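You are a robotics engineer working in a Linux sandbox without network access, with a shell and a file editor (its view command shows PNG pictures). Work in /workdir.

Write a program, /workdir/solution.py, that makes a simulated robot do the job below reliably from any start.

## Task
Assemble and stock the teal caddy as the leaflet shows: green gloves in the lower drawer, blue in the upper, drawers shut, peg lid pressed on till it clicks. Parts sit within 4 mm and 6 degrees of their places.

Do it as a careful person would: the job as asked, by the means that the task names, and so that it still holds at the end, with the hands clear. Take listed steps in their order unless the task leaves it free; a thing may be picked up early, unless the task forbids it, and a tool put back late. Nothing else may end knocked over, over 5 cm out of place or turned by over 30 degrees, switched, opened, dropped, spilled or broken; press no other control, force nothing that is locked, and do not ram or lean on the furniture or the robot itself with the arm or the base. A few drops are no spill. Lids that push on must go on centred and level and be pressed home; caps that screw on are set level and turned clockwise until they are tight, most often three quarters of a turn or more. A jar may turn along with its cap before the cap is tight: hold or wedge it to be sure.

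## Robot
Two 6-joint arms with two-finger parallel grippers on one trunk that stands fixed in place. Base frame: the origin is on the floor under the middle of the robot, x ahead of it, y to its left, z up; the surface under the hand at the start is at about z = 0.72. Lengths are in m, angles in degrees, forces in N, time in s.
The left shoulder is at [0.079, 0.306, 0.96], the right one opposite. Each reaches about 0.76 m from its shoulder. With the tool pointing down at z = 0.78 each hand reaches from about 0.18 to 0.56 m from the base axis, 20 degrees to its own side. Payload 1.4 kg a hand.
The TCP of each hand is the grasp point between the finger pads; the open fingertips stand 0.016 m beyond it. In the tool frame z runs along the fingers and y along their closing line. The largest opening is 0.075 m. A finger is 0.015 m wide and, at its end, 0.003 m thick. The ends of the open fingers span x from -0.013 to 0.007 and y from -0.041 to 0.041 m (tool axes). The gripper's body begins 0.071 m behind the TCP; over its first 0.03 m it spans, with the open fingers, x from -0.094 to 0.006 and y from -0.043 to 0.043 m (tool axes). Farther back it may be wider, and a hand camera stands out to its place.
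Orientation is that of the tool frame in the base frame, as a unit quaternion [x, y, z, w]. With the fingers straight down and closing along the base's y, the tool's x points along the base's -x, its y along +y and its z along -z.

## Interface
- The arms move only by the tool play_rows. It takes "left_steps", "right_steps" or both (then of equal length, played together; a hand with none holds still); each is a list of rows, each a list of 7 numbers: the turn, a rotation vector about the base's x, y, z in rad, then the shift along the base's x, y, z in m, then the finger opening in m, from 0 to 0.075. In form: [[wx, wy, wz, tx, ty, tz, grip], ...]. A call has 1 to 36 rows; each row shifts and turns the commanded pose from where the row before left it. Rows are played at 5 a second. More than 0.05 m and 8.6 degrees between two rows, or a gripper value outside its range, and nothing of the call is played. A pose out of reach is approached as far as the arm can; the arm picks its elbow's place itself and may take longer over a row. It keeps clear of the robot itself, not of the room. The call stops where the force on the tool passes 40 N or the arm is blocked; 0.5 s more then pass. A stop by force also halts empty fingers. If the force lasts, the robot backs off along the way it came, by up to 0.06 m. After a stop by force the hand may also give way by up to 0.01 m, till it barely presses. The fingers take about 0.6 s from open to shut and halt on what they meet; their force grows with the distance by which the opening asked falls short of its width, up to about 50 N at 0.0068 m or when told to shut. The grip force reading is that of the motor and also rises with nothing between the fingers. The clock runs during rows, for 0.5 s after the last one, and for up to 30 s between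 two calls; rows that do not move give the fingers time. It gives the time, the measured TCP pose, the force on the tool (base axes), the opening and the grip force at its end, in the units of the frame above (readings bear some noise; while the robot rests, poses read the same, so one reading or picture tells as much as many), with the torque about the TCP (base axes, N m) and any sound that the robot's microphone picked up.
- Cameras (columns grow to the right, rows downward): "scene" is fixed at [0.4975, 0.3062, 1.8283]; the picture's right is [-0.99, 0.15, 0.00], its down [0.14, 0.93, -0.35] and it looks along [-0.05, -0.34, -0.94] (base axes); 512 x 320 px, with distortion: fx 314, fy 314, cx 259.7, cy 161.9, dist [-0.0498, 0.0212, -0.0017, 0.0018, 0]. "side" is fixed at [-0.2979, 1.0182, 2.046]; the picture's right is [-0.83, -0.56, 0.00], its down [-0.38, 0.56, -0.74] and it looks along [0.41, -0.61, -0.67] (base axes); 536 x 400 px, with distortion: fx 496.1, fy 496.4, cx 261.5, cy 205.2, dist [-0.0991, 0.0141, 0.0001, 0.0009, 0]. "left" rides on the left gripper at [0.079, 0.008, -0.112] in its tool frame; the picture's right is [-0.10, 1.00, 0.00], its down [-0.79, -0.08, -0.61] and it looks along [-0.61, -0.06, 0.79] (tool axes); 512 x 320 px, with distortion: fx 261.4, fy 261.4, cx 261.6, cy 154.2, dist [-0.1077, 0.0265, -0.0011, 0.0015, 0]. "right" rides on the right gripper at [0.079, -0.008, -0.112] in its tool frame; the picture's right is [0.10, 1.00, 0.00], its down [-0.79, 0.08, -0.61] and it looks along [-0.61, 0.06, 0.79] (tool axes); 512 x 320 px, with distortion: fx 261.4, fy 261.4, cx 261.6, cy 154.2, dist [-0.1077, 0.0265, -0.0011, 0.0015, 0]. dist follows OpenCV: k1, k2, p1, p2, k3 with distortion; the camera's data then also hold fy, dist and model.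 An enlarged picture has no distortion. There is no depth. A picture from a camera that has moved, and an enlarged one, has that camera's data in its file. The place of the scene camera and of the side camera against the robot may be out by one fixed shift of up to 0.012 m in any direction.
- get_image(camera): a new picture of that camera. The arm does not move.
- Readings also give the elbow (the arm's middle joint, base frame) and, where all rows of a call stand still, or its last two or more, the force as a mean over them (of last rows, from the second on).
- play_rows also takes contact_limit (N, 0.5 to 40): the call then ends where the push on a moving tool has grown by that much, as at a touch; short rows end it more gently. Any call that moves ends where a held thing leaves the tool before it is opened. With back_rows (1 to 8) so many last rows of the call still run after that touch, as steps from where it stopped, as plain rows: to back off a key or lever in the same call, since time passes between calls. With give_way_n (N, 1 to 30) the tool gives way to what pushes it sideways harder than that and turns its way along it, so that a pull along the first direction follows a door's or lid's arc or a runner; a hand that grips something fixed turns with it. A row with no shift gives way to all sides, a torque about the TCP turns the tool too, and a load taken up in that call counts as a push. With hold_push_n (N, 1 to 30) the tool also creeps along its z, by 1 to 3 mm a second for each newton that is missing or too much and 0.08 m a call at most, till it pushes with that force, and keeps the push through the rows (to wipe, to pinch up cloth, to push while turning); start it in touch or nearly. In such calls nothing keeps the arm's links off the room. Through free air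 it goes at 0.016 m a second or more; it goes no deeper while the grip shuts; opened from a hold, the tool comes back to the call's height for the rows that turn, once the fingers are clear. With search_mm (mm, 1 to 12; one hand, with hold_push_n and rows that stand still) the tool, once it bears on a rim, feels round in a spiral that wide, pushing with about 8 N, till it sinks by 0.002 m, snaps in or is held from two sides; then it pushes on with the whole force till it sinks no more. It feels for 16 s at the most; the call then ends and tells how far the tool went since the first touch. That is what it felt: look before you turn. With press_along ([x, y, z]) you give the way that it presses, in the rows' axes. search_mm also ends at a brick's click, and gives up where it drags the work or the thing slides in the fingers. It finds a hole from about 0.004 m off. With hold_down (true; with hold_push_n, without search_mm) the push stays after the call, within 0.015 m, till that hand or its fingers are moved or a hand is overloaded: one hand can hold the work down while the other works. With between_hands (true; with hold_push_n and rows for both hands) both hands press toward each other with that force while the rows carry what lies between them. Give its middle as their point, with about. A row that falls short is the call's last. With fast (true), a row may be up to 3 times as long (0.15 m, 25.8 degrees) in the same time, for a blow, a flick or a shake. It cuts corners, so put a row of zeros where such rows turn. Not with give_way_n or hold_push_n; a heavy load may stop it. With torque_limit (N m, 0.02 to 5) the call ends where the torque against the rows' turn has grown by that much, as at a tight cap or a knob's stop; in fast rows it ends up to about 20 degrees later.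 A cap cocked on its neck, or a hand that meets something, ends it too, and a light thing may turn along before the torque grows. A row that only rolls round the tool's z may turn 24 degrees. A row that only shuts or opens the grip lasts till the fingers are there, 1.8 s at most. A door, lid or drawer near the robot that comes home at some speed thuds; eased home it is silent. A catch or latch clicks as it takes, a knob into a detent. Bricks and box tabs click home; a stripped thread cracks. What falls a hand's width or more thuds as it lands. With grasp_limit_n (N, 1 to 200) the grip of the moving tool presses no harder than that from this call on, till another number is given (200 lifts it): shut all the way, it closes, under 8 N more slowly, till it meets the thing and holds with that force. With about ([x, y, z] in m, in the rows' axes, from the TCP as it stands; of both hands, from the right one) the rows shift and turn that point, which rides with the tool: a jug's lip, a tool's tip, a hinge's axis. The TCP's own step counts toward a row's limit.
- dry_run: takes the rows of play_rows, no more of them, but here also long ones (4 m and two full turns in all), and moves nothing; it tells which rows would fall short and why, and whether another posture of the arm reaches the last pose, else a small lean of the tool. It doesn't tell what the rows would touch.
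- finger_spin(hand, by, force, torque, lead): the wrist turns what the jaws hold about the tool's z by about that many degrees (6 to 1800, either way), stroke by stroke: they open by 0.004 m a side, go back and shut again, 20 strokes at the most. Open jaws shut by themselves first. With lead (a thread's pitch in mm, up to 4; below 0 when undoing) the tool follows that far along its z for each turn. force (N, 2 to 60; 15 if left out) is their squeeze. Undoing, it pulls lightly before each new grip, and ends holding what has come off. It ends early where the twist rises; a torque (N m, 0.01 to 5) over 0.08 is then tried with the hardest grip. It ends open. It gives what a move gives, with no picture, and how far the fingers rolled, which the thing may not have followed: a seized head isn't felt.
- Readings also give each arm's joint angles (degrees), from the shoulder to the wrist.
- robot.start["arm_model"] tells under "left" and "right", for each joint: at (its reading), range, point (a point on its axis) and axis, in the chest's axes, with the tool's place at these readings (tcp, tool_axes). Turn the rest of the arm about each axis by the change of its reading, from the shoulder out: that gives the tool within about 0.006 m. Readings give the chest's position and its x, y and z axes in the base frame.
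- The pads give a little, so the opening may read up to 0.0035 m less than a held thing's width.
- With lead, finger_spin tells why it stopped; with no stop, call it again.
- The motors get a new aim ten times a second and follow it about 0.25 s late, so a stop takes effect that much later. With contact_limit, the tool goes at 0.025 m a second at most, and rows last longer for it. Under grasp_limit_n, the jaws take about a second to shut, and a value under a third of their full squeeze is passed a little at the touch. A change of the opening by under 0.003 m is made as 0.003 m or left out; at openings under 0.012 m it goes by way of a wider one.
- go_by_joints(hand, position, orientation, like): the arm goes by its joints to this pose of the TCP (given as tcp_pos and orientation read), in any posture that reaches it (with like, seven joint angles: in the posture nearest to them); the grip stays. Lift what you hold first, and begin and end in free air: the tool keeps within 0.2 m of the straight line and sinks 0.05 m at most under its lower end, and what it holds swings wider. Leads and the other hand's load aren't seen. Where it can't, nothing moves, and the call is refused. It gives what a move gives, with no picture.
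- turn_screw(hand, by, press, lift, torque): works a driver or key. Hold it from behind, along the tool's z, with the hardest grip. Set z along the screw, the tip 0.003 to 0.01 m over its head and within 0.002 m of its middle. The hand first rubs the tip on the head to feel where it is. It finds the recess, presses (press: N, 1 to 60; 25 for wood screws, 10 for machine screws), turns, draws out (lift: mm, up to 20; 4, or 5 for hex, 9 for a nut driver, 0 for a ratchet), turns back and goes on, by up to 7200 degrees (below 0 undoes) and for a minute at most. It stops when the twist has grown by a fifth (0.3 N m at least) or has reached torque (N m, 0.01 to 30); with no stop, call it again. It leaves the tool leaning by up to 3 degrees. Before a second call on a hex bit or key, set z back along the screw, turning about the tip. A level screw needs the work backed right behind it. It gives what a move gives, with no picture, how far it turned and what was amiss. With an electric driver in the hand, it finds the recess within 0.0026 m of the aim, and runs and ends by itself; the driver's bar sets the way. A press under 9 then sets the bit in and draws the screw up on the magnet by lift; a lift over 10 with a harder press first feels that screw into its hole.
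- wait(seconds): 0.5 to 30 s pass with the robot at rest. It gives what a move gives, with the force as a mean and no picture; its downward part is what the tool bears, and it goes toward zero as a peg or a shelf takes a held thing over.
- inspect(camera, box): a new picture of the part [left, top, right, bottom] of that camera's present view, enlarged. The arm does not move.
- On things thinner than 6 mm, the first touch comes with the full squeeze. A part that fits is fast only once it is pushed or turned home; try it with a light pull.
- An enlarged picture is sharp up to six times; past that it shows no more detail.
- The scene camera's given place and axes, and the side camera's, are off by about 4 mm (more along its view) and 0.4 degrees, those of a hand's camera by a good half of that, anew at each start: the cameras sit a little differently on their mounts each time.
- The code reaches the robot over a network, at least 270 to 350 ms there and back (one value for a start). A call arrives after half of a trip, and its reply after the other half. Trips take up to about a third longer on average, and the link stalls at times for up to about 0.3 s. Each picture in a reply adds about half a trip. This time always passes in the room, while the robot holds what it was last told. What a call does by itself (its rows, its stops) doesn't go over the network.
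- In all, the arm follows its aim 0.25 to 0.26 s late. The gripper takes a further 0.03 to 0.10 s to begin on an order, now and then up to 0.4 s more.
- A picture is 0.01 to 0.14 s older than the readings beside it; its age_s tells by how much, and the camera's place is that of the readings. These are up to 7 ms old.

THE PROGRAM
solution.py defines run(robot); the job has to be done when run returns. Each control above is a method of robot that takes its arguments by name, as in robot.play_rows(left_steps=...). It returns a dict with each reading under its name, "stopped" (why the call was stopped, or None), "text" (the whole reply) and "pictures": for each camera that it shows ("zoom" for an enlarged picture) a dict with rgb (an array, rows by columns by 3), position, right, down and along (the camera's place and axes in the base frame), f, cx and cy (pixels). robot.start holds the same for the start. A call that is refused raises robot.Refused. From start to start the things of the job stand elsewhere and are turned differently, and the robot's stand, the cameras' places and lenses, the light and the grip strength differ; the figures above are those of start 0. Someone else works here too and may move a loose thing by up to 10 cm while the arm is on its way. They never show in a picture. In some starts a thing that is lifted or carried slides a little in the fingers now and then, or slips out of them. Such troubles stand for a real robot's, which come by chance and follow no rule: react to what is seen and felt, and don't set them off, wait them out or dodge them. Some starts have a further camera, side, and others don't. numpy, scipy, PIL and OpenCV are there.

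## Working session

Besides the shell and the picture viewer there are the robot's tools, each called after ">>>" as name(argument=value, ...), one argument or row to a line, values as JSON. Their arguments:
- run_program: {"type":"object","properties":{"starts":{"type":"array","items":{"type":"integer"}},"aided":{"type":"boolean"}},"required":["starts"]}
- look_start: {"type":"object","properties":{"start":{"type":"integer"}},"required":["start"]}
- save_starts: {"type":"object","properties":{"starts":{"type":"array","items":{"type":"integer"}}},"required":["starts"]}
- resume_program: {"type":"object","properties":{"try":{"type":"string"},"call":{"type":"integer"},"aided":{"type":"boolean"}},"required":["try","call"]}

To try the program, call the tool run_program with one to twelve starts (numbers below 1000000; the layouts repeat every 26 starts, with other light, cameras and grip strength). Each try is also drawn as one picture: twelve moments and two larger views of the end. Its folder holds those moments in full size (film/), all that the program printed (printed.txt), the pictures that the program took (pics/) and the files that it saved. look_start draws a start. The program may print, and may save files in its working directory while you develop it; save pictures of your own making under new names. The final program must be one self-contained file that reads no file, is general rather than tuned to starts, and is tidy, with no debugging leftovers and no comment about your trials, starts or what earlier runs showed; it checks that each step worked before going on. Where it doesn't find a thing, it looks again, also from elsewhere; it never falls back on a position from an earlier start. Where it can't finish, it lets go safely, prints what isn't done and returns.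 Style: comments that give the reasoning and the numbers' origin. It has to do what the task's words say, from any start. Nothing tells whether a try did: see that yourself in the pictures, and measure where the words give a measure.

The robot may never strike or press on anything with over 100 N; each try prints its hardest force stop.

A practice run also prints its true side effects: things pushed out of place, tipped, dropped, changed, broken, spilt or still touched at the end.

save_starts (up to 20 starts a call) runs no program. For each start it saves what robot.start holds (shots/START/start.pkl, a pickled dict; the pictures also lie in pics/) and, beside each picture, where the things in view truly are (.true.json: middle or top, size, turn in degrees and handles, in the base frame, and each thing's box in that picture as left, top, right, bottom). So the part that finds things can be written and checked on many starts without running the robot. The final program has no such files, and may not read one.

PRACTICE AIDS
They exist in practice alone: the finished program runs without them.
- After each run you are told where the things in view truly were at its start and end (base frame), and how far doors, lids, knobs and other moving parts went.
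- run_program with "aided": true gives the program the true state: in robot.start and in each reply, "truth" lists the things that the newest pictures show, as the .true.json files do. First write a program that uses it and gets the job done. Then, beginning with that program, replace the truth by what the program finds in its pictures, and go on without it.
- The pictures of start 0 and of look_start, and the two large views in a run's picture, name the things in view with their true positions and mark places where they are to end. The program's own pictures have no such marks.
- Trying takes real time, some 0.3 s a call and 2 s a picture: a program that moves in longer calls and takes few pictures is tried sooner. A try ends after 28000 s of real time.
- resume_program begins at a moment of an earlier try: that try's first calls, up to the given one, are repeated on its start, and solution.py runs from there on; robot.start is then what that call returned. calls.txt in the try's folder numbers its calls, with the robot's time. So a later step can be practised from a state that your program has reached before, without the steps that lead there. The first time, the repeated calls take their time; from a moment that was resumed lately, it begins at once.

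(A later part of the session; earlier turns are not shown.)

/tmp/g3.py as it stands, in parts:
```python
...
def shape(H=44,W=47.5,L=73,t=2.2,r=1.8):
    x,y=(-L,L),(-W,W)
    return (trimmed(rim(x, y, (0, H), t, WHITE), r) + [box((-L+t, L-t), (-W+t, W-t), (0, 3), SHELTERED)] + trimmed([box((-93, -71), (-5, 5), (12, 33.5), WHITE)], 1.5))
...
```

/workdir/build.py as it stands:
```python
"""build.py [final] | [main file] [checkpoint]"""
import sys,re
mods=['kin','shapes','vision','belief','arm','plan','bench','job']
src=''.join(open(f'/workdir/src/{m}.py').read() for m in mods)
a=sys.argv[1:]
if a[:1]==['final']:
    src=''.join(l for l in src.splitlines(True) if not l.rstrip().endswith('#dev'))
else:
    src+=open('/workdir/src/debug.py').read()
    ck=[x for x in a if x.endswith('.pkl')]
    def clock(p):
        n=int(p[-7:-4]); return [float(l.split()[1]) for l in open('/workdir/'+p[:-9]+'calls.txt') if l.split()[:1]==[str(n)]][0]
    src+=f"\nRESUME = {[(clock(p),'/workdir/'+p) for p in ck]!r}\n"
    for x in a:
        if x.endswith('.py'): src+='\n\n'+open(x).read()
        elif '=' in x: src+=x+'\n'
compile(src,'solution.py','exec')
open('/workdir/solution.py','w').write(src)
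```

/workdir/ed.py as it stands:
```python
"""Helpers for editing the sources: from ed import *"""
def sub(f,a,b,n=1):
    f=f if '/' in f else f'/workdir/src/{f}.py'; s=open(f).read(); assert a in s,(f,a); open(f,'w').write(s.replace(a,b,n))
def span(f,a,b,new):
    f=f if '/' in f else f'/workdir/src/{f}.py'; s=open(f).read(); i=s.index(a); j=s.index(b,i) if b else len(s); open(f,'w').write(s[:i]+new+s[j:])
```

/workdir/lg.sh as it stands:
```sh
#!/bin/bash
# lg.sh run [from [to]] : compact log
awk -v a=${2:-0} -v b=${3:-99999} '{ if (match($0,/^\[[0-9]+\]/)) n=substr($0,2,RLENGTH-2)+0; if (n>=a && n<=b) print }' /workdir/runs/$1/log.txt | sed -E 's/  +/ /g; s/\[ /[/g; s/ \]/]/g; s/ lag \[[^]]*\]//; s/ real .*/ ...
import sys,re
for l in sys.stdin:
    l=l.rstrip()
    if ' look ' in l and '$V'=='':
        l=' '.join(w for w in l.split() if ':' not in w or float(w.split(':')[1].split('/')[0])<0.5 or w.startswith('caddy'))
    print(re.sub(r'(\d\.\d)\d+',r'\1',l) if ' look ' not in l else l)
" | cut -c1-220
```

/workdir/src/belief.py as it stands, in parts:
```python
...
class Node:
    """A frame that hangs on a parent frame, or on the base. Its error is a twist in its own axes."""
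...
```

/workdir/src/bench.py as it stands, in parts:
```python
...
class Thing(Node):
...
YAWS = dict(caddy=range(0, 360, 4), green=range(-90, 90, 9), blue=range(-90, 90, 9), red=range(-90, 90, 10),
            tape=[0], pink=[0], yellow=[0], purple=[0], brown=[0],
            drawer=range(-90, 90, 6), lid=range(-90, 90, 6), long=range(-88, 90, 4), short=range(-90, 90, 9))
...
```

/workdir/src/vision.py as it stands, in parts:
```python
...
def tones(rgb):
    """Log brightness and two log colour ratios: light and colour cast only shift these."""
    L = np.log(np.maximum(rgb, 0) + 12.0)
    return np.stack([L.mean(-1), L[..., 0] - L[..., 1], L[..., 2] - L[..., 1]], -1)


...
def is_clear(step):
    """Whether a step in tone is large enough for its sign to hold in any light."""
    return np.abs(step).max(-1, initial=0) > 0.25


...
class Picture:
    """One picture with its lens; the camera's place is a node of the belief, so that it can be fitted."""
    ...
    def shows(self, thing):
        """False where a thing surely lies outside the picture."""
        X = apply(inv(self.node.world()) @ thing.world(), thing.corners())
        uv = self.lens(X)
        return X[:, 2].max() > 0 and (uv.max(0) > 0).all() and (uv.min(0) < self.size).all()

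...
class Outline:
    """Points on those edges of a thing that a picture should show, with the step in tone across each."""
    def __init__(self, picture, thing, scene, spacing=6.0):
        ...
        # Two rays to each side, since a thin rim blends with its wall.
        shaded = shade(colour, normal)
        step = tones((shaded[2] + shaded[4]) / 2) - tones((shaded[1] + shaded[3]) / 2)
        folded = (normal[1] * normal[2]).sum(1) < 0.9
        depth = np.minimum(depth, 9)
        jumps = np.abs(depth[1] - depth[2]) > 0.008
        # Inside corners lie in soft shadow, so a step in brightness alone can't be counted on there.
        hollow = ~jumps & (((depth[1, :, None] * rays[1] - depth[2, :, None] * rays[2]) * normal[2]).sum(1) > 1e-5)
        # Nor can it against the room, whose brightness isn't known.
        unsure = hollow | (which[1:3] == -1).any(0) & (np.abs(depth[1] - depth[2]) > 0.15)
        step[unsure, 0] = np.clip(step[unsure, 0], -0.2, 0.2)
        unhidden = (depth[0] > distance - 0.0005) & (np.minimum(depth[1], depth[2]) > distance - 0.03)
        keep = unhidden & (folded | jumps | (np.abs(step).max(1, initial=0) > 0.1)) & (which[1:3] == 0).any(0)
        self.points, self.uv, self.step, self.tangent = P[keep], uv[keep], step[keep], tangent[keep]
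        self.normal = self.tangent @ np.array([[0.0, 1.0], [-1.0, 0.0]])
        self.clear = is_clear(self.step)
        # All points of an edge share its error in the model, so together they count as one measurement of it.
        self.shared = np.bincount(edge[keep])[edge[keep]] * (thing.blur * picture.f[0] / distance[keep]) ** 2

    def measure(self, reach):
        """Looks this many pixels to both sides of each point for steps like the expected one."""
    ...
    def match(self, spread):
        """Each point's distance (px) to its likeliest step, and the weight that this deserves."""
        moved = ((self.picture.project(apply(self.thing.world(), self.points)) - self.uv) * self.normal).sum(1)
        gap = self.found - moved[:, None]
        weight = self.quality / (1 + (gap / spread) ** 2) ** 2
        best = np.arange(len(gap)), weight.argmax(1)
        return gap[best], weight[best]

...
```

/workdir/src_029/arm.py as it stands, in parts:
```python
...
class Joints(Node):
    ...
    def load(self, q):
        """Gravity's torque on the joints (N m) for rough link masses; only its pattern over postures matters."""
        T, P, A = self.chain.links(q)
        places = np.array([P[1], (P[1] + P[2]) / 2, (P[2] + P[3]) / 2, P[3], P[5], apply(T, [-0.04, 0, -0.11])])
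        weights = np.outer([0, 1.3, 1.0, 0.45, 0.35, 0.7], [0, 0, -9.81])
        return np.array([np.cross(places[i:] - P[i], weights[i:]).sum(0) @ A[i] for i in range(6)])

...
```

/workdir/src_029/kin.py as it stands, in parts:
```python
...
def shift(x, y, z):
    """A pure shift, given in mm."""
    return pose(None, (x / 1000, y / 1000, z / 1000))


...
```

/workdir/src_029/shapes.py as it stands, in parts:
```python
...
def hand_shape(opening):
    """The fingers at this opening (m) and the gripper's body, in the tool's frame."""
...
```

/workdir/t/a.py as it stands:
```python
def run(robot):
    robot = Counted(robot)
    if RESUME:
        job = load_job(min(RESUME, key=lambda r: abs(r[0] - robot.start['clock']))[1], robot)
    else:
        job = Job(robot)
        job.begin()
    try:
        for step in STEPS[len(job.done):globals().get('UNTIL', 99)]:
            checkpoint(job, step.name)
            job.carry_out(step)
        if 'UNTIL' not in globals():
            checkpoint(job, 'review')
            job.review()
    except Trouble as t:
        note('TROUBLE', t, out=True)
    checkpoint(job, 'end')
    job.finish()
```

View /workdir/runs/030_start136/film.png

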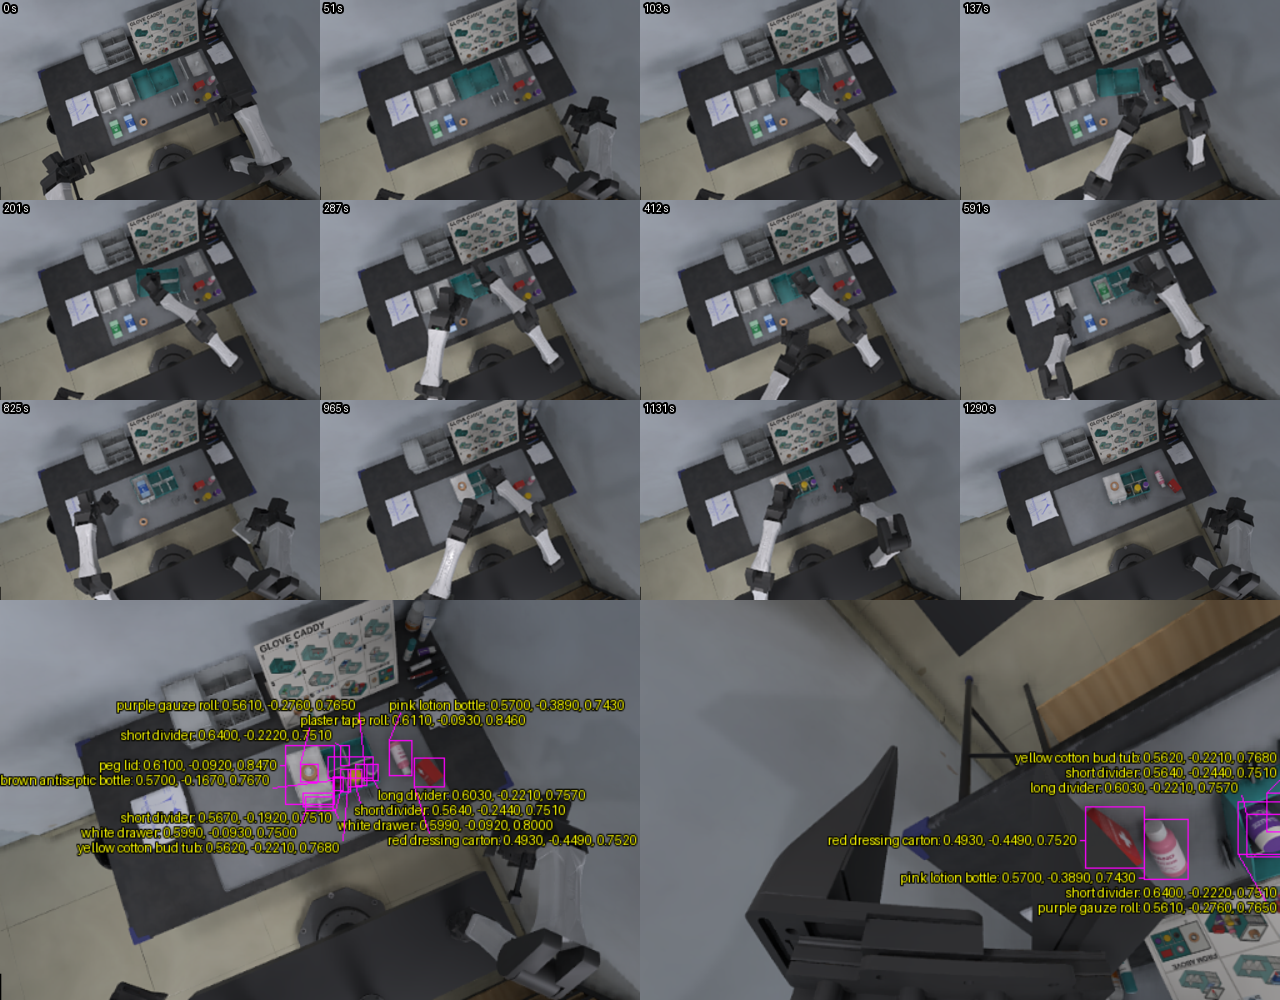

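```bash
cd /workdir && ./lg.sh 030_start142 300 345 | cut -c1-200; ./lg.sh 030_start137 215 245 | cut -c1-200; ls runs/030_start142/o3*
```

```text
[301] plan the peg lid right 1.4 turn 0.0 last 0.0 at [1.0 1.8 32.2] azimuth 60 tilt 55
[301] route top 987.1 ease 0.7
[302] l tcp [550.9 221.3 954.5] F [2.4, 0.7, 0.9] op 68.4
[303] look left caddy:0.80/113
[303] watch 0.9 0.9 [550.2 223.1 954.3]
[303] route top 963.9 ease 1.0
[304] r tcp [583.3 50.7 883.5] F [-1.4, -1.0, -0.3] op 21.2
[306] reconsider lid 0.4 0.4
[306] look right hand:0.37/59 caddy:0.80/181 lid:0.42/204
[306] TROUBLE the lid is not where it was
[306] checkpoint trouble
[307] l tcp [551.2 221.2 953.9] F [-2.0, 0.5, 0.0] op 74.4
[308] r tcp [583.8 50.5 883.1] F [-1.9, -0.3, -0.5] op 21.2
[308] route top 987.1 ease 0.7
[309] l tcp [198.3 449.9 959.6] F [1.1, 0.7, 0.4] op 74.4
[309] route top 962.1 ease 1.0
[310] r tcp [202.7 -453.2 964.2] F [-0.4, -0.2, -0.2] op 21.2
[316] plan the peg lid right 1.4 turn 0.0 last 0.0 at [1.0 1.8 32.2] azimuth 60 tilt 55
[316] route top 986.4 ease 0.7
[317] l tcp [550.5 221.0 955.1] F [-4.4, -0.4, -2.4] op 74.4
[318] look left hand:0.48/70 caddy:0.80/112
[318] watch 0.9 0.9 [549.4 222.7 954.9]
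[318] route top 966.1 ease 1.0
[319] r tcp [584.1 53.1 881.1] F [-0.8, -1.5, -0.6] op 21.2
[321] reconsider lid 0.4 0.4
[321] look right hand:0.38/59 caddy:0.62/184 lid:0.45/207
[321] TROUBLE the lid is not where it was
[321] checkpoint trouble
[322] l tcp [551. 221.0 955.6] F [-2.1, -0.3, -1.1] op 74.4
[323] r tcp [584.3 53.1 880.6] F [-1.5, -1.0, -0.8] op 21.2
[323] route top 987.3 ease 0.7
[324] l tcp [198.3 448.6 959.4] F [1.3, 0.1, 0.7] op 74.4
[324] route top 962.2 ease 1.0
[325] r tcp [202.4 -454.0 961.3] F [0.3, 0.4, -0.8] op 21.2
[331] plan the peg lid right 1.4 turn 0.0 last 0.0 at [1.0 1.8 32.2] azimuth 60 tilt 55
[331] route top 987.1 ease 0.7
[332] l tcp [550.9 221.8 953.2] F [-0.8, -0.4, -1.2] op 74.4
[333] look left hand:0.46/70 caddy:0.82/113
[333] watch 0.9 0.9 [550.1 223.0 952.9]
[333] route top 963.4 ease 1.0
[334] r tcp [582.1 53.7 885.7] F [-1.7, -1.2, -0.5] op 21.2
[336] reconsider lid 0.4 0.4
[336] look right hand:0.38/59 caddy:0.61/169 lid:0.42/201
[336] TROUBLE the lid is not where it was
[336] checkpoint trouble
[337] l tcp [550.7 220.8 952.5] F [0.3, 0.5, 0.1] op 74.4
[338] r tcp [582.3 53.8 885.5] F [-1.5, -0.4, -0.4] op 21.2
[338] route top 986.0 ease 0.7
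[339] l tcp [199.6 449.5 960.3] F [0.9, 0.4, 0.0] op 74.4
[339] route top 962.5 ease 1.0
[340] r tcp [201.3 -455.8 962.3] F [0.9, -1.0, -1.3] op 21.2
[215] l tcp [531.1 41.8 781.3] F [2.4, -0.4, -1.4] op 16.1
[217] look left caddy:0.83/562
[217] check the lower drawer [-0.0 -0.6 1.0 0.4 -0.1 0.2] 0.8/151 off [5 2 0] tilt 0
[217] checkpoint the green gloves
[217] plan the green gloves left -0.8 turn 0.0 last 60.0 at [-35. 0. 22.] azimuth 0 tilt 40
[217] route top 960.0 ease 1.0
[218] l tcp [198.1 445.4 960.5] F [-0.2, -1.5, -0.7] op 16.1
[218] route top 1020.2 ease 1.0
[219] r tcp [440.1 -107.9 1022.0] F [-0.4, -0.4, 0.0] op 13.0
[220] look right hand:0.39/60 caddy:0.86/200
[220] watch 0.6 0.6 [441.4 -108.9 1021.8]
[220] route top 960.5 ease 1.0
[221] l tcp [452.6 327.2 789.4] F [-0.9, 0.5, 0.8] op 73.2
[222] reconsider green 0.0 0.3
[222] look left caddy:0.75/65 green:0.05/98
[222] TROUBLE the green is not where it was
[222] checkpoint trouble
[223] l tcp [453.1 328.4 790.0] F [-0.1, 0.0, 1.7] op 73.2
[224] r tcp [440.7 -108.1 1022.6] F [0.0, -1.2, 0.5] op 20.1
[224] route top 960.0 ease 1.0
[225] l tcp [197.4 446.0 961.9] F [-1.6, -1.0, -1.2] op 73.2
[225] route top 1022.6 ease 1.0
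[226] r tcp [198.4 -448.1 959.1] F [0.7, -0.1, 1.2] op 20.1
[232] lost green 0.1 24.0
[232] found green 0.7 [547.2 298.1] -4.2
[232] TROUBLE the part is not seen, or neither arm can bring it to its place
[232] checkpoint trouble
[238] TROUBLE the part is not seen, or neither arm can bring it to its place
[238] checkpoint trouble
[244] TROUBLE the part is not seen, or neither arm can bring it to its place
[244] checkpoint trouble
runs/030_start142/o301_survey.jpg
runs/030_start142/o303_left.jpg
runs/030_start142/o306_right.jpg
runs/030_start142/o316_survey.jpg
runs/030_start142/o318_left.jpg
runs/030_start142/o321_right.jpg
runs/030_start142/o331_survey.jpg
runs/030_start142/o333_left.jpg
runs/030_start142/o336_right.jpg
runs/030_start142/o346_survey.jpg
runs/030_start142/o348_left.jpg
runs/030_start142/o351_right.jpg
runs/030_start142/o361_survey.jpg
runs/030_start142/o363_left.jpg
runs/030_start142/o366_right.jpg
```

```bash
cd /workdir && ./lg.sh 030_start136 175 420 | grep -v -E "route|tcp" | cut -c1-170
```

```text
[176] look right caddy:0.84/667
[176] at [0.7 -0.4 17. -0.2 0.8 -0.0] in hand [-0.5 0.0 -0.1 0.0 0.2 0.1] off [-3 -4 0] tilt 1
[179] look right caddy:0.85/662
[179] at [1.0 0.0 0.9 -0.2 -0.2 0.2] in hand [-0.3 0.0 -0.1 0.0 0.0 0.1] off [-4 -4 0] tilt 0
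[183] look right caddy:0.84/681
[183] check the front right divider [0.7 0.1 0.7 -0.1 0.1 0.] 0.8/90 off [-3 -4 0] tilt 0
[183] checkpoint the front left divider
[183] plan the front left divider right 1.2 turn 0.0 last 0.0 at [-15. 0. 42.] azimuth 0 tilt 30
[186] look left hand:0.43/70 caddy:0.73/201
[186] watch 0.6 0.6 [351.3 2.2 939.9]
[188] look right caddy:0.82/241
[190] look right caddy:0.91/216
[195] look right caddy:0.83/718
[195] at [-7.1 -1.2 56.8 -0.0 -0.1 -0.0] in hand [1.1 0.0 -0.7 0.0 0.3 0.0] off [-3 -4 0] tilt 0
[198] look right caddy:0.82/748
[198] at [-6.2 0.6 38.9 -0.1 1.9 -0.0] in hand [1.0 0.0 -0.7 0. 0.4 0.0] off [-2 -4 0] tilt 2
[202] look right caddy:0.88/764
[202] at [0.8 -0.2 16.7 -0.2 0.4 0.0] in hand [1.5 0.0 -1.0 0. 0.0 0.0] off [-3 -4 0] tilt 1
[205] look right caddy:0.85/682
[205] at [1.1 0.3 0.9 -0.1 0.1 0.1] in hand [1.4 0.0 -1.0 0. -0.0 0.0] off [-3 -4 0] tilt 0
[209] look right caddy:0.88/703
[209] check the front left divider [0.3 0.4 0.9 -0.1 -0. -0.0] 0.8/60 off [-4 -4 0] tilt 0
[209] checkpoint the lower drawer
[209] plan the lower drawer left 1.2 turn 0.0 last 0.0 at [-94. 0. 29.] azimuth 0 tilt 45
[213] look right hand:0.38/70 caddy:0.86/210
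[213] watch 0.9 0.9 [451.7 -213.5 856.6]
[215] look left caddy:0.76/114
[217] look left caddy:0.85/85
[222] look left caddy:0.92/260
[222] at [-171.0 12.1 20.1 0.9 4.7 8.0] in hand [0.3 0.0 -0.9 -0.2 0.3 -0.1] off [-2 -4 2] tilt 5
[225] look left caddy:0.93/204 drawer:0.42/9 lid:0.31/19 long:0.08/23
[225] at [-161.9 11.8 4. 0.1 1.8 7.6] in hand [0.1 0.0 -0.9 -0.2 0.4 -0.0] off [-2 -3 1] tilt 2
[228] look left caddy:0.93/204 drawer:0.41/10 lid:0.28/18 long:0.08/27
[228] at [-158.8 10.5 7.4 -0.2 1.4 8.2] in hand [-0.2 0.0 -0.8 -0.2 0.5 -0.0] off [-2 -3 1] tilt 2
[231] look left caddy:0.89/226 drawer:0.38/12 lid:0.37/16 long:0.08/28
[231] at [-144.2 8.9 8.1 -0.2 1.3 8.1] in hand [-0.3 0.0 -0.2 -0.3 0.5 -0.0] off [-2 -3 1] tilt 1
[234] look left caddy:0.89/253 drawer:0.48/15
[234] at [-115.0 -0.3 1.4 0.2 -0.0 0.3] in hand [-0.2 -0.0 -0.5 -0.3 0.6 -0.0] off [-2 -3 1] tilt 0
[237] look left caddy:0.88/294 lid:0.41/10
[237] at [-59. 1.4 2.3 0.1 -0.4 0.5] in hand [-0.2 -0.0 -0.2 -0.3 0.5 -0.0] off [-2 -3 1] tilt 0
[240] look left caddy:0.86/428 drawer:0.25/11
[240] at [-9.4 2.0 2.6 0.0 -0.5 0.3] in hand [0.0 -0.0 -0.1 -0.2 0.4 -0.0] off [-1 -4 0] tilt 0
[243] look left caddy:0.82/507 drawer:0.22/12
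[243] at [-0.6 1.1 1.7 0.5 -0.1 0.2] in hand [0.3 -0.0 -0.0 -0.2 0.3 -0.0] off [-1 -4 1] tilt 0
[247] look left caddy:0.81/568 drawer:0.34/16 blue:0.43/9
[247] check the lower drawer [-0.2 0.3 1.1 0.1 -0.0 -0.0] 0.8/139 off [-1 -5 0] tilt 0
[247] checkpoint the green gloves
[247] plan the green gloves left -1.1 turn 0.0 last 56.0 at [-45. 0. 22.] azimuth 0 tilt 50
[250] look right caddy:0.80/196 drawer:0.35/29
[250] watch 0.6 0.6 [490.4 -192.6 1049.]
[252] look left caddy:0.84/104 drawer:0.43/18
[254] look left caddy:0.81/74 drawer:0.22/16
[262] look left caddy:0.74/545 drawer:0.35/22
[262] at [-1.6 2.6 67.9 0.0 0.3 0.4] in hand [-2.5 0.1 1.4 0.0 -0.1 -0.1] off [-1 -4 0] tilt 1
[265] look left caddy:0.75/525 drawer:0.35/18
[265] at [-1.1 0.2 60.8 0.1 0.1 -0.1] in hand [-2.3 0.1 1.4 0.1 -0.2 -0.1] off [-1 -5 0] tilt 1
[268] look left caddy:0.76/514 drawer:0.31/17
[268] at [-1.1 0.5 53.5 -0. 0.1 0.1] in hand [-2.5 0.1 1.6 0.1 -0.1 -0.1] off [-1 -4 -1] tilt 1
[272] look left caddy:0.71/578 drawer:0.41/21
[272] check the green gloves [-1.0 1.1 0.8 0.0 -0.1 0.2] 0.9/111 off [-1 -5 0] tilt 0
[272] checkpoint the upper drawer
[272] plan the upper drawer left 1.2 turn 0.0 last 0.0 at [-96. 0. 26.] azimuth 0 tilt 45
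[272] watch 0.9 1.0 [491.7 -192.2 1048.8]
[274] look left caddy:0.92/60
[276] reconsider drawer 0.4 0.4
[276] look left caddy:0.92/60 drawer:0.40/25
[276] TROUBLE the drawer is not where it was
[276] checkpoint trouble
[284] plan the upper drawer left 1.2 turn 0.0 last 0.0 at [-96. 0. 26.] azimuth 0 tilt 40
[286] look right hand:0.44/60 caddy:0.85/185 drawer:0.49/31
[286] watch 1.0 1.0 [482.0 -216.4 908.3]
[288] look left caddy:0.95/87
[290] reconsider drawer 0.4 0.4
[290] look left caddy:0.93/60 drawer:0.46/23
[295] look left caddy:0.81/279
[295] at [-171.6 7.3 23.1 -0.0 5.0 7.0] in hand [1.8 -0.0 -2.3 -0.0 0.4 0.2] off [-2 -2 2] tilt 5
[298] look left caddy:0.81/299 lid:0.39/38 drawer:0.43/39
[298] at [-158.4 10.3 6.8 -0.2 1.4 8.2] in hand [1.8 0.0 -2.2 -0.0 0.4 0.3] off [-2 -2 1] tilt 2
[301] look left caddy:0.80/328 lid:0.43/37 drawer:0.36/38
[301] at [-145.9 10.8 7.7 0.2 1.3 7.8] in hand [1.8 0.0 -2.4 -0.0 0.4 0.3] off [-1 -3 1] tilt 1
[304] look left caddy:0.77/394 drawer:0.31/47
[304] at [-115.2 -0.1 2.1 0.0 -0.0 0.5] in hand [1.6 0.0 -2.3 -0.0 0.4 0.4] off [-2 -3 1] tilt 0
[307] look left caddy:0.80/529
[307] at [-59.6 1.3 2.5 -0.1 -0.1 0.5] in hand [1.2 0. -2.3 -0.1 0.5 0.3] off [-1 -4 1] tilt 1
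[310] look left caddy:0.82/740
[310] at [-10.4 1.7 1.9 0.2 0.0 0.4] in hand [1.0 0.0 -1.8 -0.1 0.5 0.3] off [-1 -4 1] tilt 0
[313] look left caddy:0.80/741
[313] at [-0.3 0.6 2.5 0.2 -0.1 0.1] in hand [1.2 0.0 -2.1 -0.0 0.6 0.3] off [-1 -5 1] tilt 0
[317] look left caddy:0.80/755 green:0.04/25
[317] check the upper drawer [-0.5 0.6 1.9 0.3 -0.0 0.0] 0.7/226 off [-1 -5 1] tilt 0
[317] checkpoint the blue gloves
[317] plan the blue gloves right 0.6 turn 0.0 last 16.0 at [-25. 0. 22.] azimuth 0 tilt 45
[321] look left hand:0.38/73 caddy:0.84/204 brown:0.49/29 long:0.45/10
[321] watch 0.6 0.6 [500.6 175.9 1027.6]
[324] look right caddy:0.67/113 drawer:0.49/55
[326] look right caddy:0.62/80 drawer:0.45/47
[331] look right hand:0.48/78 caddy:0.84/577 drawer:0.46/57
[331] at [-3.5 -0.8 30.1 -0.1 0.5 0.2] in hand [-1.8 0.0 -1.0 -0.1 0.0 -0.0] off [-1 -6 0] tilt 1
[334] look right caddy:0.83/575 drawer:0.41/79
[334] at [1.0 -0.0 20.3 -0.4 0.1 0.0] in hand [-2.0 0.0 -0.8 -0.1 0.0 -0.0] off [-1 -6 0] tilt 1
[337] look right caddy:0.85/584 drawer:0.40/102
[337] at [-0.3 0.1 12.9 -0.2 -0.0 0.1] in hand [-2.0 0.0 -0.5 -0.1 -0.1 -0.0] off [-1 -5 0] tilt 1
[341] look right hand:0.45/73 caddy:0.86/572 drawer:0.45/60
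[341] check the blue gloves [-0.4 -0.5 1.0 0.2 -0.2 0.2] 0.9/134 off [-1 -5 0] tilt 0
[341] checkpoint the peg lid
[341] plan the peg lid right 1.1 turn 0.0 last 0.0 at [0. 0. 33.] azimuth 30 tilt 50
[341] watch 0.8 0.9 [500.8 175.5 1027.5]
[343] look right caddy:0.95/101
[345] look right caddy:0.90/101
[350] look right hand:0.38/65 caddy:0.74/418 drawer:0.48/43
[350] at [-4.1 -3.5 16.4 -0.7 1.0 0.] in hand [-1.4 -0.0 0.3 0.1 -0.5 -0.0] off [-1 -5 0] tilt 2
[353] look right hand:0.38/64 caddy:0.67/436 blue:0.32/10 drawer:0.49/44
[353] at [0.1 0.0 9.4 -0.2 0.5 0.1] in hand [-1.4 -0.0 0.0 0.2 -0.3 -0.] off [-1 -5 1] tilt 1
[356] look right hand:0.39/64 caddy:0.66/421 drawer:0.49/43
[356] at [4.3 1.3 4.2 -0.1 -0.2 0.2] in hand [-1.1 -0.0 0.2 0.2 0.1 0.0] off [-1 -4 0] tilt 0
[359] TROUBLE the lid does not click
[359] checkpoint trouble
[367] plan the peg lid right 1.4 turn 0.0 last 0.0 at [-0.8 -0.4 32.2] azimuth 30 tilt 50
[369] look left hand:0.44/60 caddy:0.73/143 purple:0.49/13
[369] watch 0.9 0.9 [571.8 132.8 955.8]
[372] look right hand:0.37/64 caddy:0.58/291
[372] at [-11.3 5.7 24.8 0.6 1.4 -0.1] in hand [-0.8 -0.0 0.0 -0.0 -2.4 -0.0] off [-1 -4 1] tilt 2
[375] look right hand:0.40/65 caddy:0.55/287
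[375] at [-11.3 -2.3 4.1 -1. 2.5 -0.1] in hand [-0.3 -0. 0.1 -0.0 -2.8 -0.0] off [-1 -7 0] tilt 3
[378] look right hand:0.39/66 caddy:0.59/321 drawer:0.41/48 pink:0.46/16
[378] at [-8.9 -2.6 4.0 -0.8 2.4 0.0] in hand [-0.2 0. 0.3 -0.0 -3. -0.1] off [-1 -6 0] tilt 3
[381] look right hand:0.40/66 caddy:0.62/343 pink:0.28/9
[381] at [-6.2 -2.6 3.4 -0.8 2.0 0.] in hand [-0.2 0.0 0.4 -0.0 -2.8 -0.1] off [-1 -6 0] tilt 2
[384] look right hand:0.41/65 caddy:0.63/353
[384] at [-5.0 -2.6 2.5 -0.5 1.2 -0.0] in hand [-0.2 0.0 0.7 -0.0 -2.8 -0.1] off [-1 -6 0] tilt 2
[387] look right hand:0.39/65 caddy:0.62/399
[387] at [0.2 -1.2 0.7 -0.4 0.4 -0.1] in hand [-0.3 0.0 0.3 -0.0 -2.5 -0.2] off [-1 -5 0] tilt 0
[390] checkpoint the tape roll
[390] plan the tape roll right 1.1 turn 0.0 last 0.0 at [0. 0. 19.] azimuth 30 tilt 50
[390] watch 0.8 0.8 [571.6 132.8 955.5]
[392] look right caddy:0.59/147
[394] look right caddy:0.69/137
[400] look right hand:0.46/56 caddy:0.67/148
[400] at [-0.4 -4.3 63.8 -2.6 1.0 0.0] in hand [-2.4 0.0 0.0 -0.1 1.6 0.1] off [-1 -4 0] tilt 2
[403] look right hand:0.47/59 caddy:0.52/241
[403] at [-1.7 -0.7 38.8 0.1 -1.0 0.4] in hand [-1.7 0.0 -0.1 -0.1 -0.5 0.2] off [0 -5 0] tilt 1
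[406] reconsider caddy 0.5 0.5
[406] look right hand:0.43/60 caddy:0.52/242
[406] at [1.1 -0.2 45.5 -0.3 0.5 0.0] in hand [-1.8 0.1 -0.4 -0.1 0.6 0.2] off [-1 -5 0] tilt 0
[409] look right hand:0.39/61 caddy:0.56/365
[409] at [0.2 -0.3 9.2 -1.1 2.3 -0.0] in hand [-1.5 0.2 -0.5 -0.1 2.6 0.2] off [-2 -3 0] tilt 3
[412] look right hand:0.43/60 caddy:0.58/380
[412] at [1.5 0.4 1.6 -0.2 0.4 0.2] in hand [-1.5 0.2 0.1 -0.1 3.3 0.2] off [-1 -4 0] tilt 0
[416] look right caddy:0.63/318
[416] check the tape roll [1.4 0.3 1.9 -0.1 -0.0 -0.0] 0.8/235 off [-1 -3 0] tilt 0
[416] checkpoint the purple gauze roll
[416] plan the purple gauze roll right 1.3 turn 0.0 last 0.0 at [0. 0. 68.] azimuth -30 tilt 30
[419] look left hand:0.49/73 caddy:0.83/164
[419] watch 0.5 0.5 [440.0 -25.0 983.3]
```

```bash
cd /workdir && cat tile.py; python3 - <<'E'
import cv2,numpy as np
def stack(out,*fs,w=1500):
    ims=[cv2.imread(f) for f in fs]; W=max(i.shape[1] for i in ims)
    im=np.vstack([np.pad(i,((0,4),(0,W-i.shape[1]),(0,0))) for i in ims]); cv2.imwrite(out,im)
stack('v/a.png','runs/030_start142/o306_right.jpg','runs/030_start136/o507_right.jpg','runs/030_start136/o276_left.jpg')
E
./lg.sh 030_start142 270 301 | cut -c1-200
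```

```text
import sys,cv2,numpy as np
def tile(files,out,cols=2,scale=1.0,gain=1.0):
    ims=[cv2.imread(f) for f in files]
    h=max(i.shape[0] for i in ims); w=max(i.shape[1] for i in ims)
    ims=[cv2.copyMakeBorder(i,0,h-i.shape[0],0,w-i.shape[1],cv2.BORDER_CONSTANT) for i in ims]
    ims=[cv2.resize(i,None,fx=scale,fy=scale,interpolation=cv2.INTER_CUBIC) for i in ims]
    ims=[np.clip(i*gain,0,255).astype(np.uint8) for i in ims]
    for i,f in zip(ims,files): cv2.putText(i,f.split('/')[-1],(3,12),0,0.4,(0,255,255),1)
    while len(ims)%cols: ims.append(np.zeros_like(ims[0]))
    cv2.imwrite(out,np.vstack([np.hstack(ims[r:r+cols]) for r in range(0,len(ims),cols)]))
if __name__=='__main__':
    tile(sys.argv[5:],sys.argv[1],int(sys.argv[2]),float(sys.argv[3]),float(sys.argv[4]))
[270] look left hand:0.45/106 caddy:0.70/539
[270] at [-0.7 -0.9 16.2 -0.0 0.1 -0.2] in hand [-0.8 -0.0 0.1 -0.0 -0.5 -0.0] off [-5 6 0] tilt 1
[271] l tcp [558.0 52.6 812.8] F [-1.9, 0.2, 0.5] op 54.4
[273] look left hand:0.44/110 caddy:0.67/527
[273] at [-1. 1.2 10.9 0.2 0.0 0.1] in hand [-0.7 -0.0 0.0 0.0 -0.5 -0.0] off [-5 6 0] tilt 0
[274] l tcp [559.6 52.1 812.6] F [-2.0, 1.6, -0.5] op 61.6
[275] l tcp [561.2 52.1 847.3] F [0.0, 0.8, -0.7] op 61.6
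[277] look left hand:0.47/93 caddy:0.69/551
[277] check the blue gloves [-0.1 1.2 1.1 0.0 -0.3 0.2] 0.9/124 off [-4 6 0] tilt 0
[277] checkpoint the peg lid
[277] plan the peg lid right 1.2 turn 0.0 last 0.0 at [0. 0. 33.] azimuth 60 tilt 55
[277] route top 964.6 ease 0.9
[278] l tcp [198.5 447.6 961.8] F [0.6, 0.4, -0.3] op 61.6
[278] route top 1054.0 ease 0.6
[279] r tcp [199.9 -451.3 961.2] F [0.7, -0.9, -0.3] op 13.2
[279] route top 988.7 ease 0.7
[280] l tcp [551.5 220.8 951.8] F [-0.7, -0.5, 0.0] op 61.6
[281] look left hand:0.46/68 caddy:0.78/112
[281] watch 0.9 0.9 [550.8 222.1 951.6]
[281] route top 961.2 ease 1.0
[282] r tcp [573.4 -304.5 804.1] F [-0.8, -0.4, 0.7] op 40.0
[283] look right caddy:0.87/85
[284] r tcp [571.8 -306.6 776.7] F [0.5, -0.2, 0.9] op 40.0
[285] look right caddy:0.90/62 red:0.42/17 short:0.05/14
[286] r tcp [571.3 -306.6 755.5] F [4.3, -1.0, -2.3] op 40.0
[287] r tcp [572.9 -305.8 755.9] F [-2.6, 1.5, 1.1] op 40.0
[288] r tcp [573.5 -304.3 756.2] F [0.6, -0.5, -0.2] op 21.2
[288] route top 891.8 ease 1.0
[289] r tcp [581.3 54.5 881.9] F [0.8, -0.4, 0.5] op 21.2
[291] reconsider lid 0.4 0.4
[291] look right hand:0.38/59 caddy:0.58/179 lid:0.41/201
[291] TROUBLE the lid is not where it was
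[291] checkpoint trouble
[292] l tcp [551.9 219.4 951.5] F [1.7, 0.4, 0.6] op 68.4
[293] r tcp [581.2 54.7 881.2] F [-0.4, -0.9, -0.9] op 21.2
[293] route top 985.1 ease 0.7
[294] l tcp [199.5 451.3 961.0] F [0.3, 1.2, 0.6] op 68.4
[294] route top 962.2 ease 1.0
[295] r tcp [202.8 -453.3 961.9] F [0.3, 0.4, -1.3] op 21.2
[301] plan the peg lid right 1.4 turn 0.0 last 0.0 at [1.0 1.8 32.2] azimuth 60 tilt 55
[301] route top 987.1 ease 0.7
```

View /workdir/v/a.png

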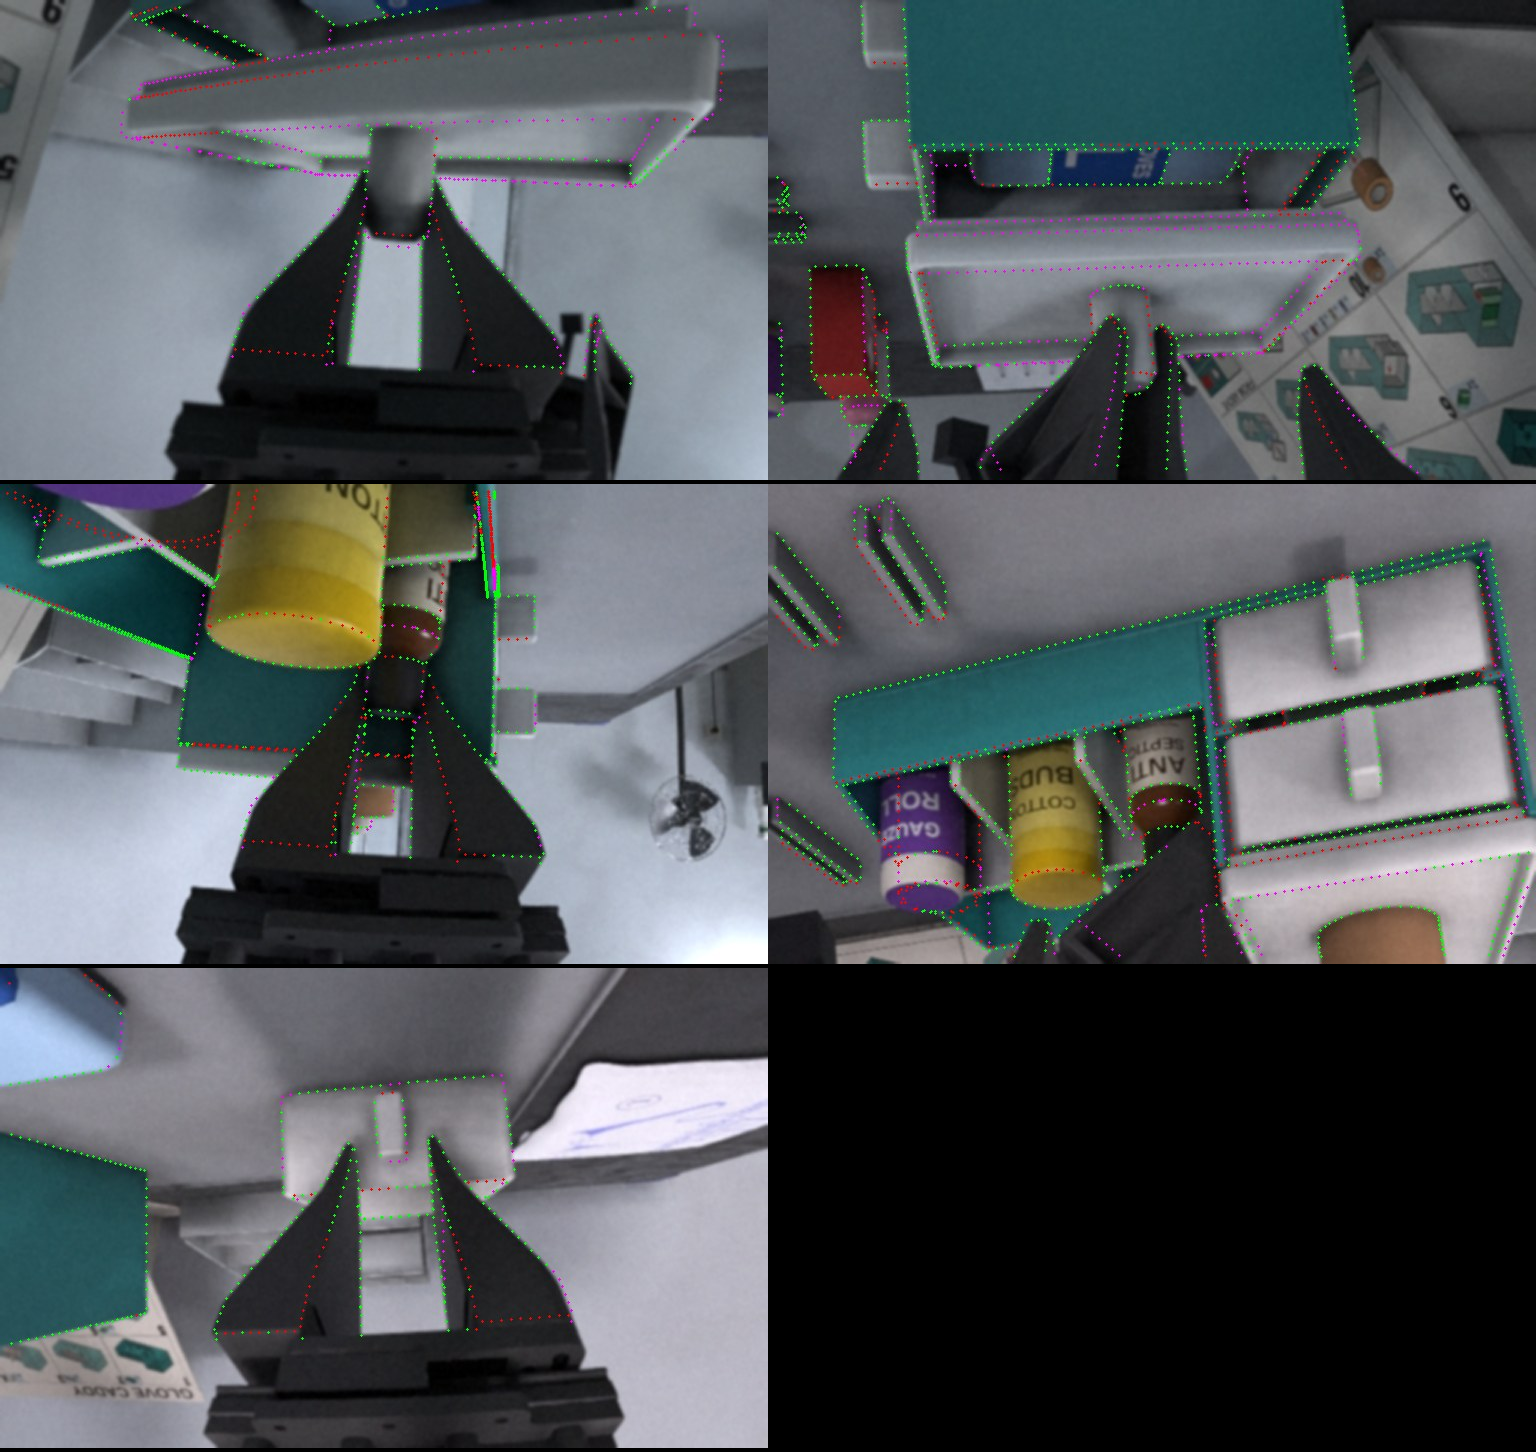

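```bash
cd /workdir && python3 - <<'E'
from ed import *
span('vision','        # Nor can it against the room','        unhidden =','''        # Nor can it where something pale stands before the room, whose brightness isn't known.
        exposed = (which[1:3] == -1).any(0) & (colour[1:3].max((0, 2), initial=0) > 150)
        step[hollow | exposed, 0] = np.clip(step[hollow | exposed, 0], -0.2, 0.2)
        self.kinds = np.c_[hollow, exposed, is_clear(tones(colour[2]) - tones(colour[1])), jumps]  #dev
''')
sub('vision','''        self.clear = is_clear(self.step)
''','''        self.clear = is_clear(self.step)
        self.kinds = self.kinds[keep]  #dev
''')
E
python3 build.py t/a.py; cat > sup.py <<'E'
"""collects per-point hits at believed and displaced poses from looks.pkl"""
from off import *
import glob
def looks(run):
    with open(f'/workdir/runs/{run}/looks.pkl','rb') as f:
        while True:
            try: yield pickle.load(f)
            except EOFError: return
def build(L):
    things=[]
    for k,T,held in L['things']:
        t=Thing(k); t.local=T; t.held=held; things.append(t)
    hands=[Node(T,None,hand_shape(o),0.0007) for T,o in L['hands']]
    for h in hands: h.kind='hand'; h.held=False
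    pics=[Picture(dict(p,rgb=cv2.imdecode(p['rgb'],1)),Node(p['pose'])) for p in L['pics']]
    return things,hands,pics
def pts(pics,t,scene):
    out=[]
    for p in pics:
        if p.shows(t):
            o=Outline(p,t,scene)
            if len(o.points)>=4:
                o.measure(3); out.append(np.c_[np.minimum(o.match(2.0)[1]/0.4,1),o.clear,o.kinds])
    return np.vstack(out) if out else np.zeros((0,6))
if __name__=='__main__':
    rng=np.random.default_rng(0); res=[]
    for run in sys.argv[2:]:
        for i,L in enumerate(looks(run)):
            if L['name']=='survey' or i<10 or i%2: continue
            things,hands,pics=build(L); scene=things+hands
            for t in things:
                if t.kind not in YAWS: continue
                a=pts(pics,t,scene)
                if len(a)<25: continue
                T=t.local; ang=rng.uniform(0,6.3); r=rng.uniform(12,50)
                t.local=shift(r*math.cos(ang),r*math.sin(ang),0)@T; b=pts(pics,t,scene); t.local=T
                res.append((run,L['call'],t.kind,t.held,a,b))
    pickle.dump(res,open(sys.argv[1],'wb'))
E
(python3 sup.py /tmp/s1.pkl 029_start104 029_start106 030_start142 030_start137 & python3 sup.py /tmp/s2.pkl 029_start116 029_start110 030_start136 030_start132; wait) 2>&1 | tail; cat > /tmp/sa.py <<'E'
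import pickle,numpy as np
np.set_printoptions(precision=2,suppress=True,linewidth=200)
R=pickle.load(open('/tmp/s1.pkl','rb'))+pickle.load(open('/tmp/s2.pkl','rb'))
def cls(a):
    hit,clear,hollow,exposed,albedo,jumps=a.T>0.5
    return np.select([exposed&~clear,clear&albedo,clear&jumps,clear,hollow,jumps],[0,1,2,3,4,5],6)
names='exposed albedo shade-jump shade-fold hollow faint-jump faint'.split()
print(names)
for kind in sorted({r[2] for r in R}):
    a=np.vstack([r[4] for r in R if r[2]==kind]); b=np.vstack([r[5] for r in R if r[2]==kind])
    print(f'{kind:7s}',' '.join(f'{(cls(a)==c).mean():.2f}:{a[cls(a)==c,0].mean() if (cls(a)==c).any() else 0:.2f}/{b[cls(b)==c,0].mean() if (cls(b)==c).any() else 0:.2f} ' for c in range(7)))
E
python3 /tmp/sa.py
```

```text
['exposed', 'albedo', 'shade-jump', 'shade-fold', 'hollow', 'faint-jump', 'faint']
blue    0.00:1.00/0.16  0.80:0.90/0.18  0.06:0.86/0.39  0.00:0.00/0.07  0.05:0.50/0.24  0.08:0.75/0.16  0.00:0.41/0.28 
brown   0.00:0.65/0.24  0.71:0.77/0.09  0.01:0.73/0.22  0.06:0.57/0.19  0.01:0.40/0.57  0.06:0.63/0.21  0.15:0.33/0.20 
caddy   0.00:0.00/0.00  0.40:0.90/0.18  0.07:0.58/0.10  0.21:0.60/0.14  0.14:0.44/0.15  0.12:0.56/0.16  0.06:0.45/0.13 
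drawer  0.12:0.82/0.34  0.38:0.71/0.13  0.16:0.72/0.17  0.02:0.60/0.16  0.09:0.58/0.19  0.20:0.73/0.18  0.03:0.66/0.19 
green   0.00:0.00/0.00  0.92:0.85/0.15  0.00:0.00/0.00  0.00:0.00/0.00  0.03:0.38/0.04  0.05:0.75/0.15  0.00:0.88/0.02 
lid     0.15:0.64/0.31  0.17:0.85/0.23  0.08:0.59/0.17  0.06:0.42/0.18  0.18:0.50/0.24  0.32:0.51/0.23  0.03:0.40/0.26 
long    0.07:0.76/0.29  0.53:0.96/0.08  0.03:0.91/0.09  0.32:0.67/0.16  0.00:0.55/0.16  0.05:0.46/0.16  0.00:0.67/0.13 
pink    0.15:0.54/0.21  0.58:0.78/0.12  0.00:0.86/0.14  0.02:0.59/0.24  0.00:0.00/0.13  0.07:0.58/0.22  0.17:0.19/0.21 
purple  0.03:0.48/0.20  0.82:0.76/0.09  0.03:0.31/0.10  0.06:0.08/0.14  0.01:0.51/0.14  0.04:0.51/0.16  0.01:0.26/0.12 
red     0.00:0.00/0.00  0.68:0.93/0.10  0.02:0.43/0.19  0.15:0.74/0.12  0.00:0.00/0.00  0.02:0.09/0.10  0.13:0.42/0.11 
short   0.01:0.71/0.21  0.32:0.95/0.08  0.13:0.94/0.10  0.28:0.92/0.17  0.07:0.57/0.15  0.12:0.78/0.15  0.07:0.84/0.12 
tape    0.03:0.58/0.30  0.61:0.90/0.16  0.03:0.89/0.22  0.07:0.91/0.20  0.01:0.68/0.21  0.21:0.34/0.30  0.03:0.43/0.24 
yellow  0.00:0.00/0.00  0.79:0.80/0.08  0.02:0.31/0.18  0.19:0.46/0.13  0.00:0.59/0.00  0.00:0.17/0.08  0.00:0.00/0.07 
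```

```bash
cd /workdir && cat >> /tmp/sa.py <<'E'
def variant(w,scale):
    w=np.array(w); scale=np.array(scale)
    def f(a):
        c=cls(a); return (w[c]*a[:,0]*scale[c]).sum()/(w[c].sum()+4), w[c].sum()
    return f
V=dict(now=variant([0,1,1,1,0,0,0],[1]*7), all=variant([1]*7,[1]*7), alb=variant([0,1,0,0,0,0,0],[1]*7),
  third=variant([.33,1,.33,.33,.33,.33,.33],[1]*7), third0=variant([.33,1,.33,.33,0,.33,0],[1]*7), third_s=variant([.33,1,.33,.33,.33,.33,.33],[1.3,1,1.3,1.3,1.3,1.3,1.3]),
  jumps=variant([.5,1,.5,0,0,.5,0],[1]*7), jumps3=variant([.33,1,.33,0,0,.33,0],[1]*7))
for name,f in V.items():
    line=f'{name:8s}'
    for kinds in (('lid',),('drawer',),('caddy',),('long','short'),('brown','pink','purple','yellow','red','tape','green','blue')):
        a=np.array([f(r[4]) for r in R if r[2] in kinds]); b=np.array([f(r[5]) for r in R if r[2] in kinds])
        a,b=a[a[:,1]>=20,0],b[b[:,1]>=20,0]
        line+=f' | {len(a)} {np.percentile(a,[2,10,50])} {np.percentile(b,[90,99])}'
    print(line)
E
python3 /tmp/sa.py | tail -8
```

```text
now      | 269 [0.15 0.4  0.71] [0.43 0.7 ] | 278 [0.25 0.46 0.65] [0.32 0.58] | 445 [0.55 0.63 0.78] [0.34 0.55] | 695 [0.59 0.72 0.86] [0.22 0.63] | 757 [0.42 0.62 0.81] [0.31 0.55]
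all      | 339 [0.22 0.41 0.58] [0.4  0.56] | 370 [0.33 0.49 0.67] [0.38 0.53] | 445 [0.52 0.6  0.68] [0.3  0.47] | 771 [0.52 0.67 0.82] [0.26 0.59] | 800 [0.35 0.53 0.75] [0.31 0.54]
alb      | 185 [0.1  0.52 0.84] [0.46 0.76] | 234 [0.3  0.41 0.66] [0.33 0.65] | 443 [0.64 0.76 0.9 ] [0.42 0.62] | 402 [0.55 0.75 0.88] [0.17 0.59] | 742 [0.44 0.63 0.83] [0.3  0.54]
third    | 299 [0.18 0.42 0.63] [0.4  0.58] | 318 [0.31 0.5  0.67] [0.36 0.54] | 444 [0.59 0.68 0.78] [0.35 0.53] | 588 [0.61 0.73 0.84] [0.19 0.57] | 776 [0.4  0.59 0.79] [0.3  0.57]
third0   | 285 [0.2  0.41 0.67] [0.41 0.61] | 304 [0.3  0.49 0.67] [0.38 0.56] | 444 [0.61 0.71 0.82] [0.37 0.57] | 559 [0.57 0.74 0.84] [0.2  0.58] | 755 [0.43 0.61 0.8 ] [0.3  0.57]
third_s  | 299 [0.21 0.5  0.73] [0.47 0.64] | 318 [0.34 0.55 0.74] [0.43 0.6 ] | 444 [0.61 0.71 0.83] [0.37 0.54] | 588 [0.65 0.78 0.9 ] [0.21 0.59] | 776 [0.41 0.61 0.81] [0.32 0.59]
jumps    | 312 [0.25 0.44 0.64] [0.41 0.57] | 326 [0.27 0.49 0.68] [0.39 0.54] | 443 [0.63 0.72 0.83] [0.38 0.55] | 519 [0.54 0.72 0.85] [0.21 0.57] | 760 [0.44 0.59 0.8 ] [0.31 0.57]
jumps3   | 279 [0.2  0.42 0.68] [0.43 0.62] | 303 [0.32 0.49 0.67] [0.38 0.56] | 443 [0.63 0.75 0.85] [0.39 0.58] | 479 [0.61 0.75 0.86] [0.18 0.56] | 753 [0.44 0.6  0.81] [0.3  0.57]
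```

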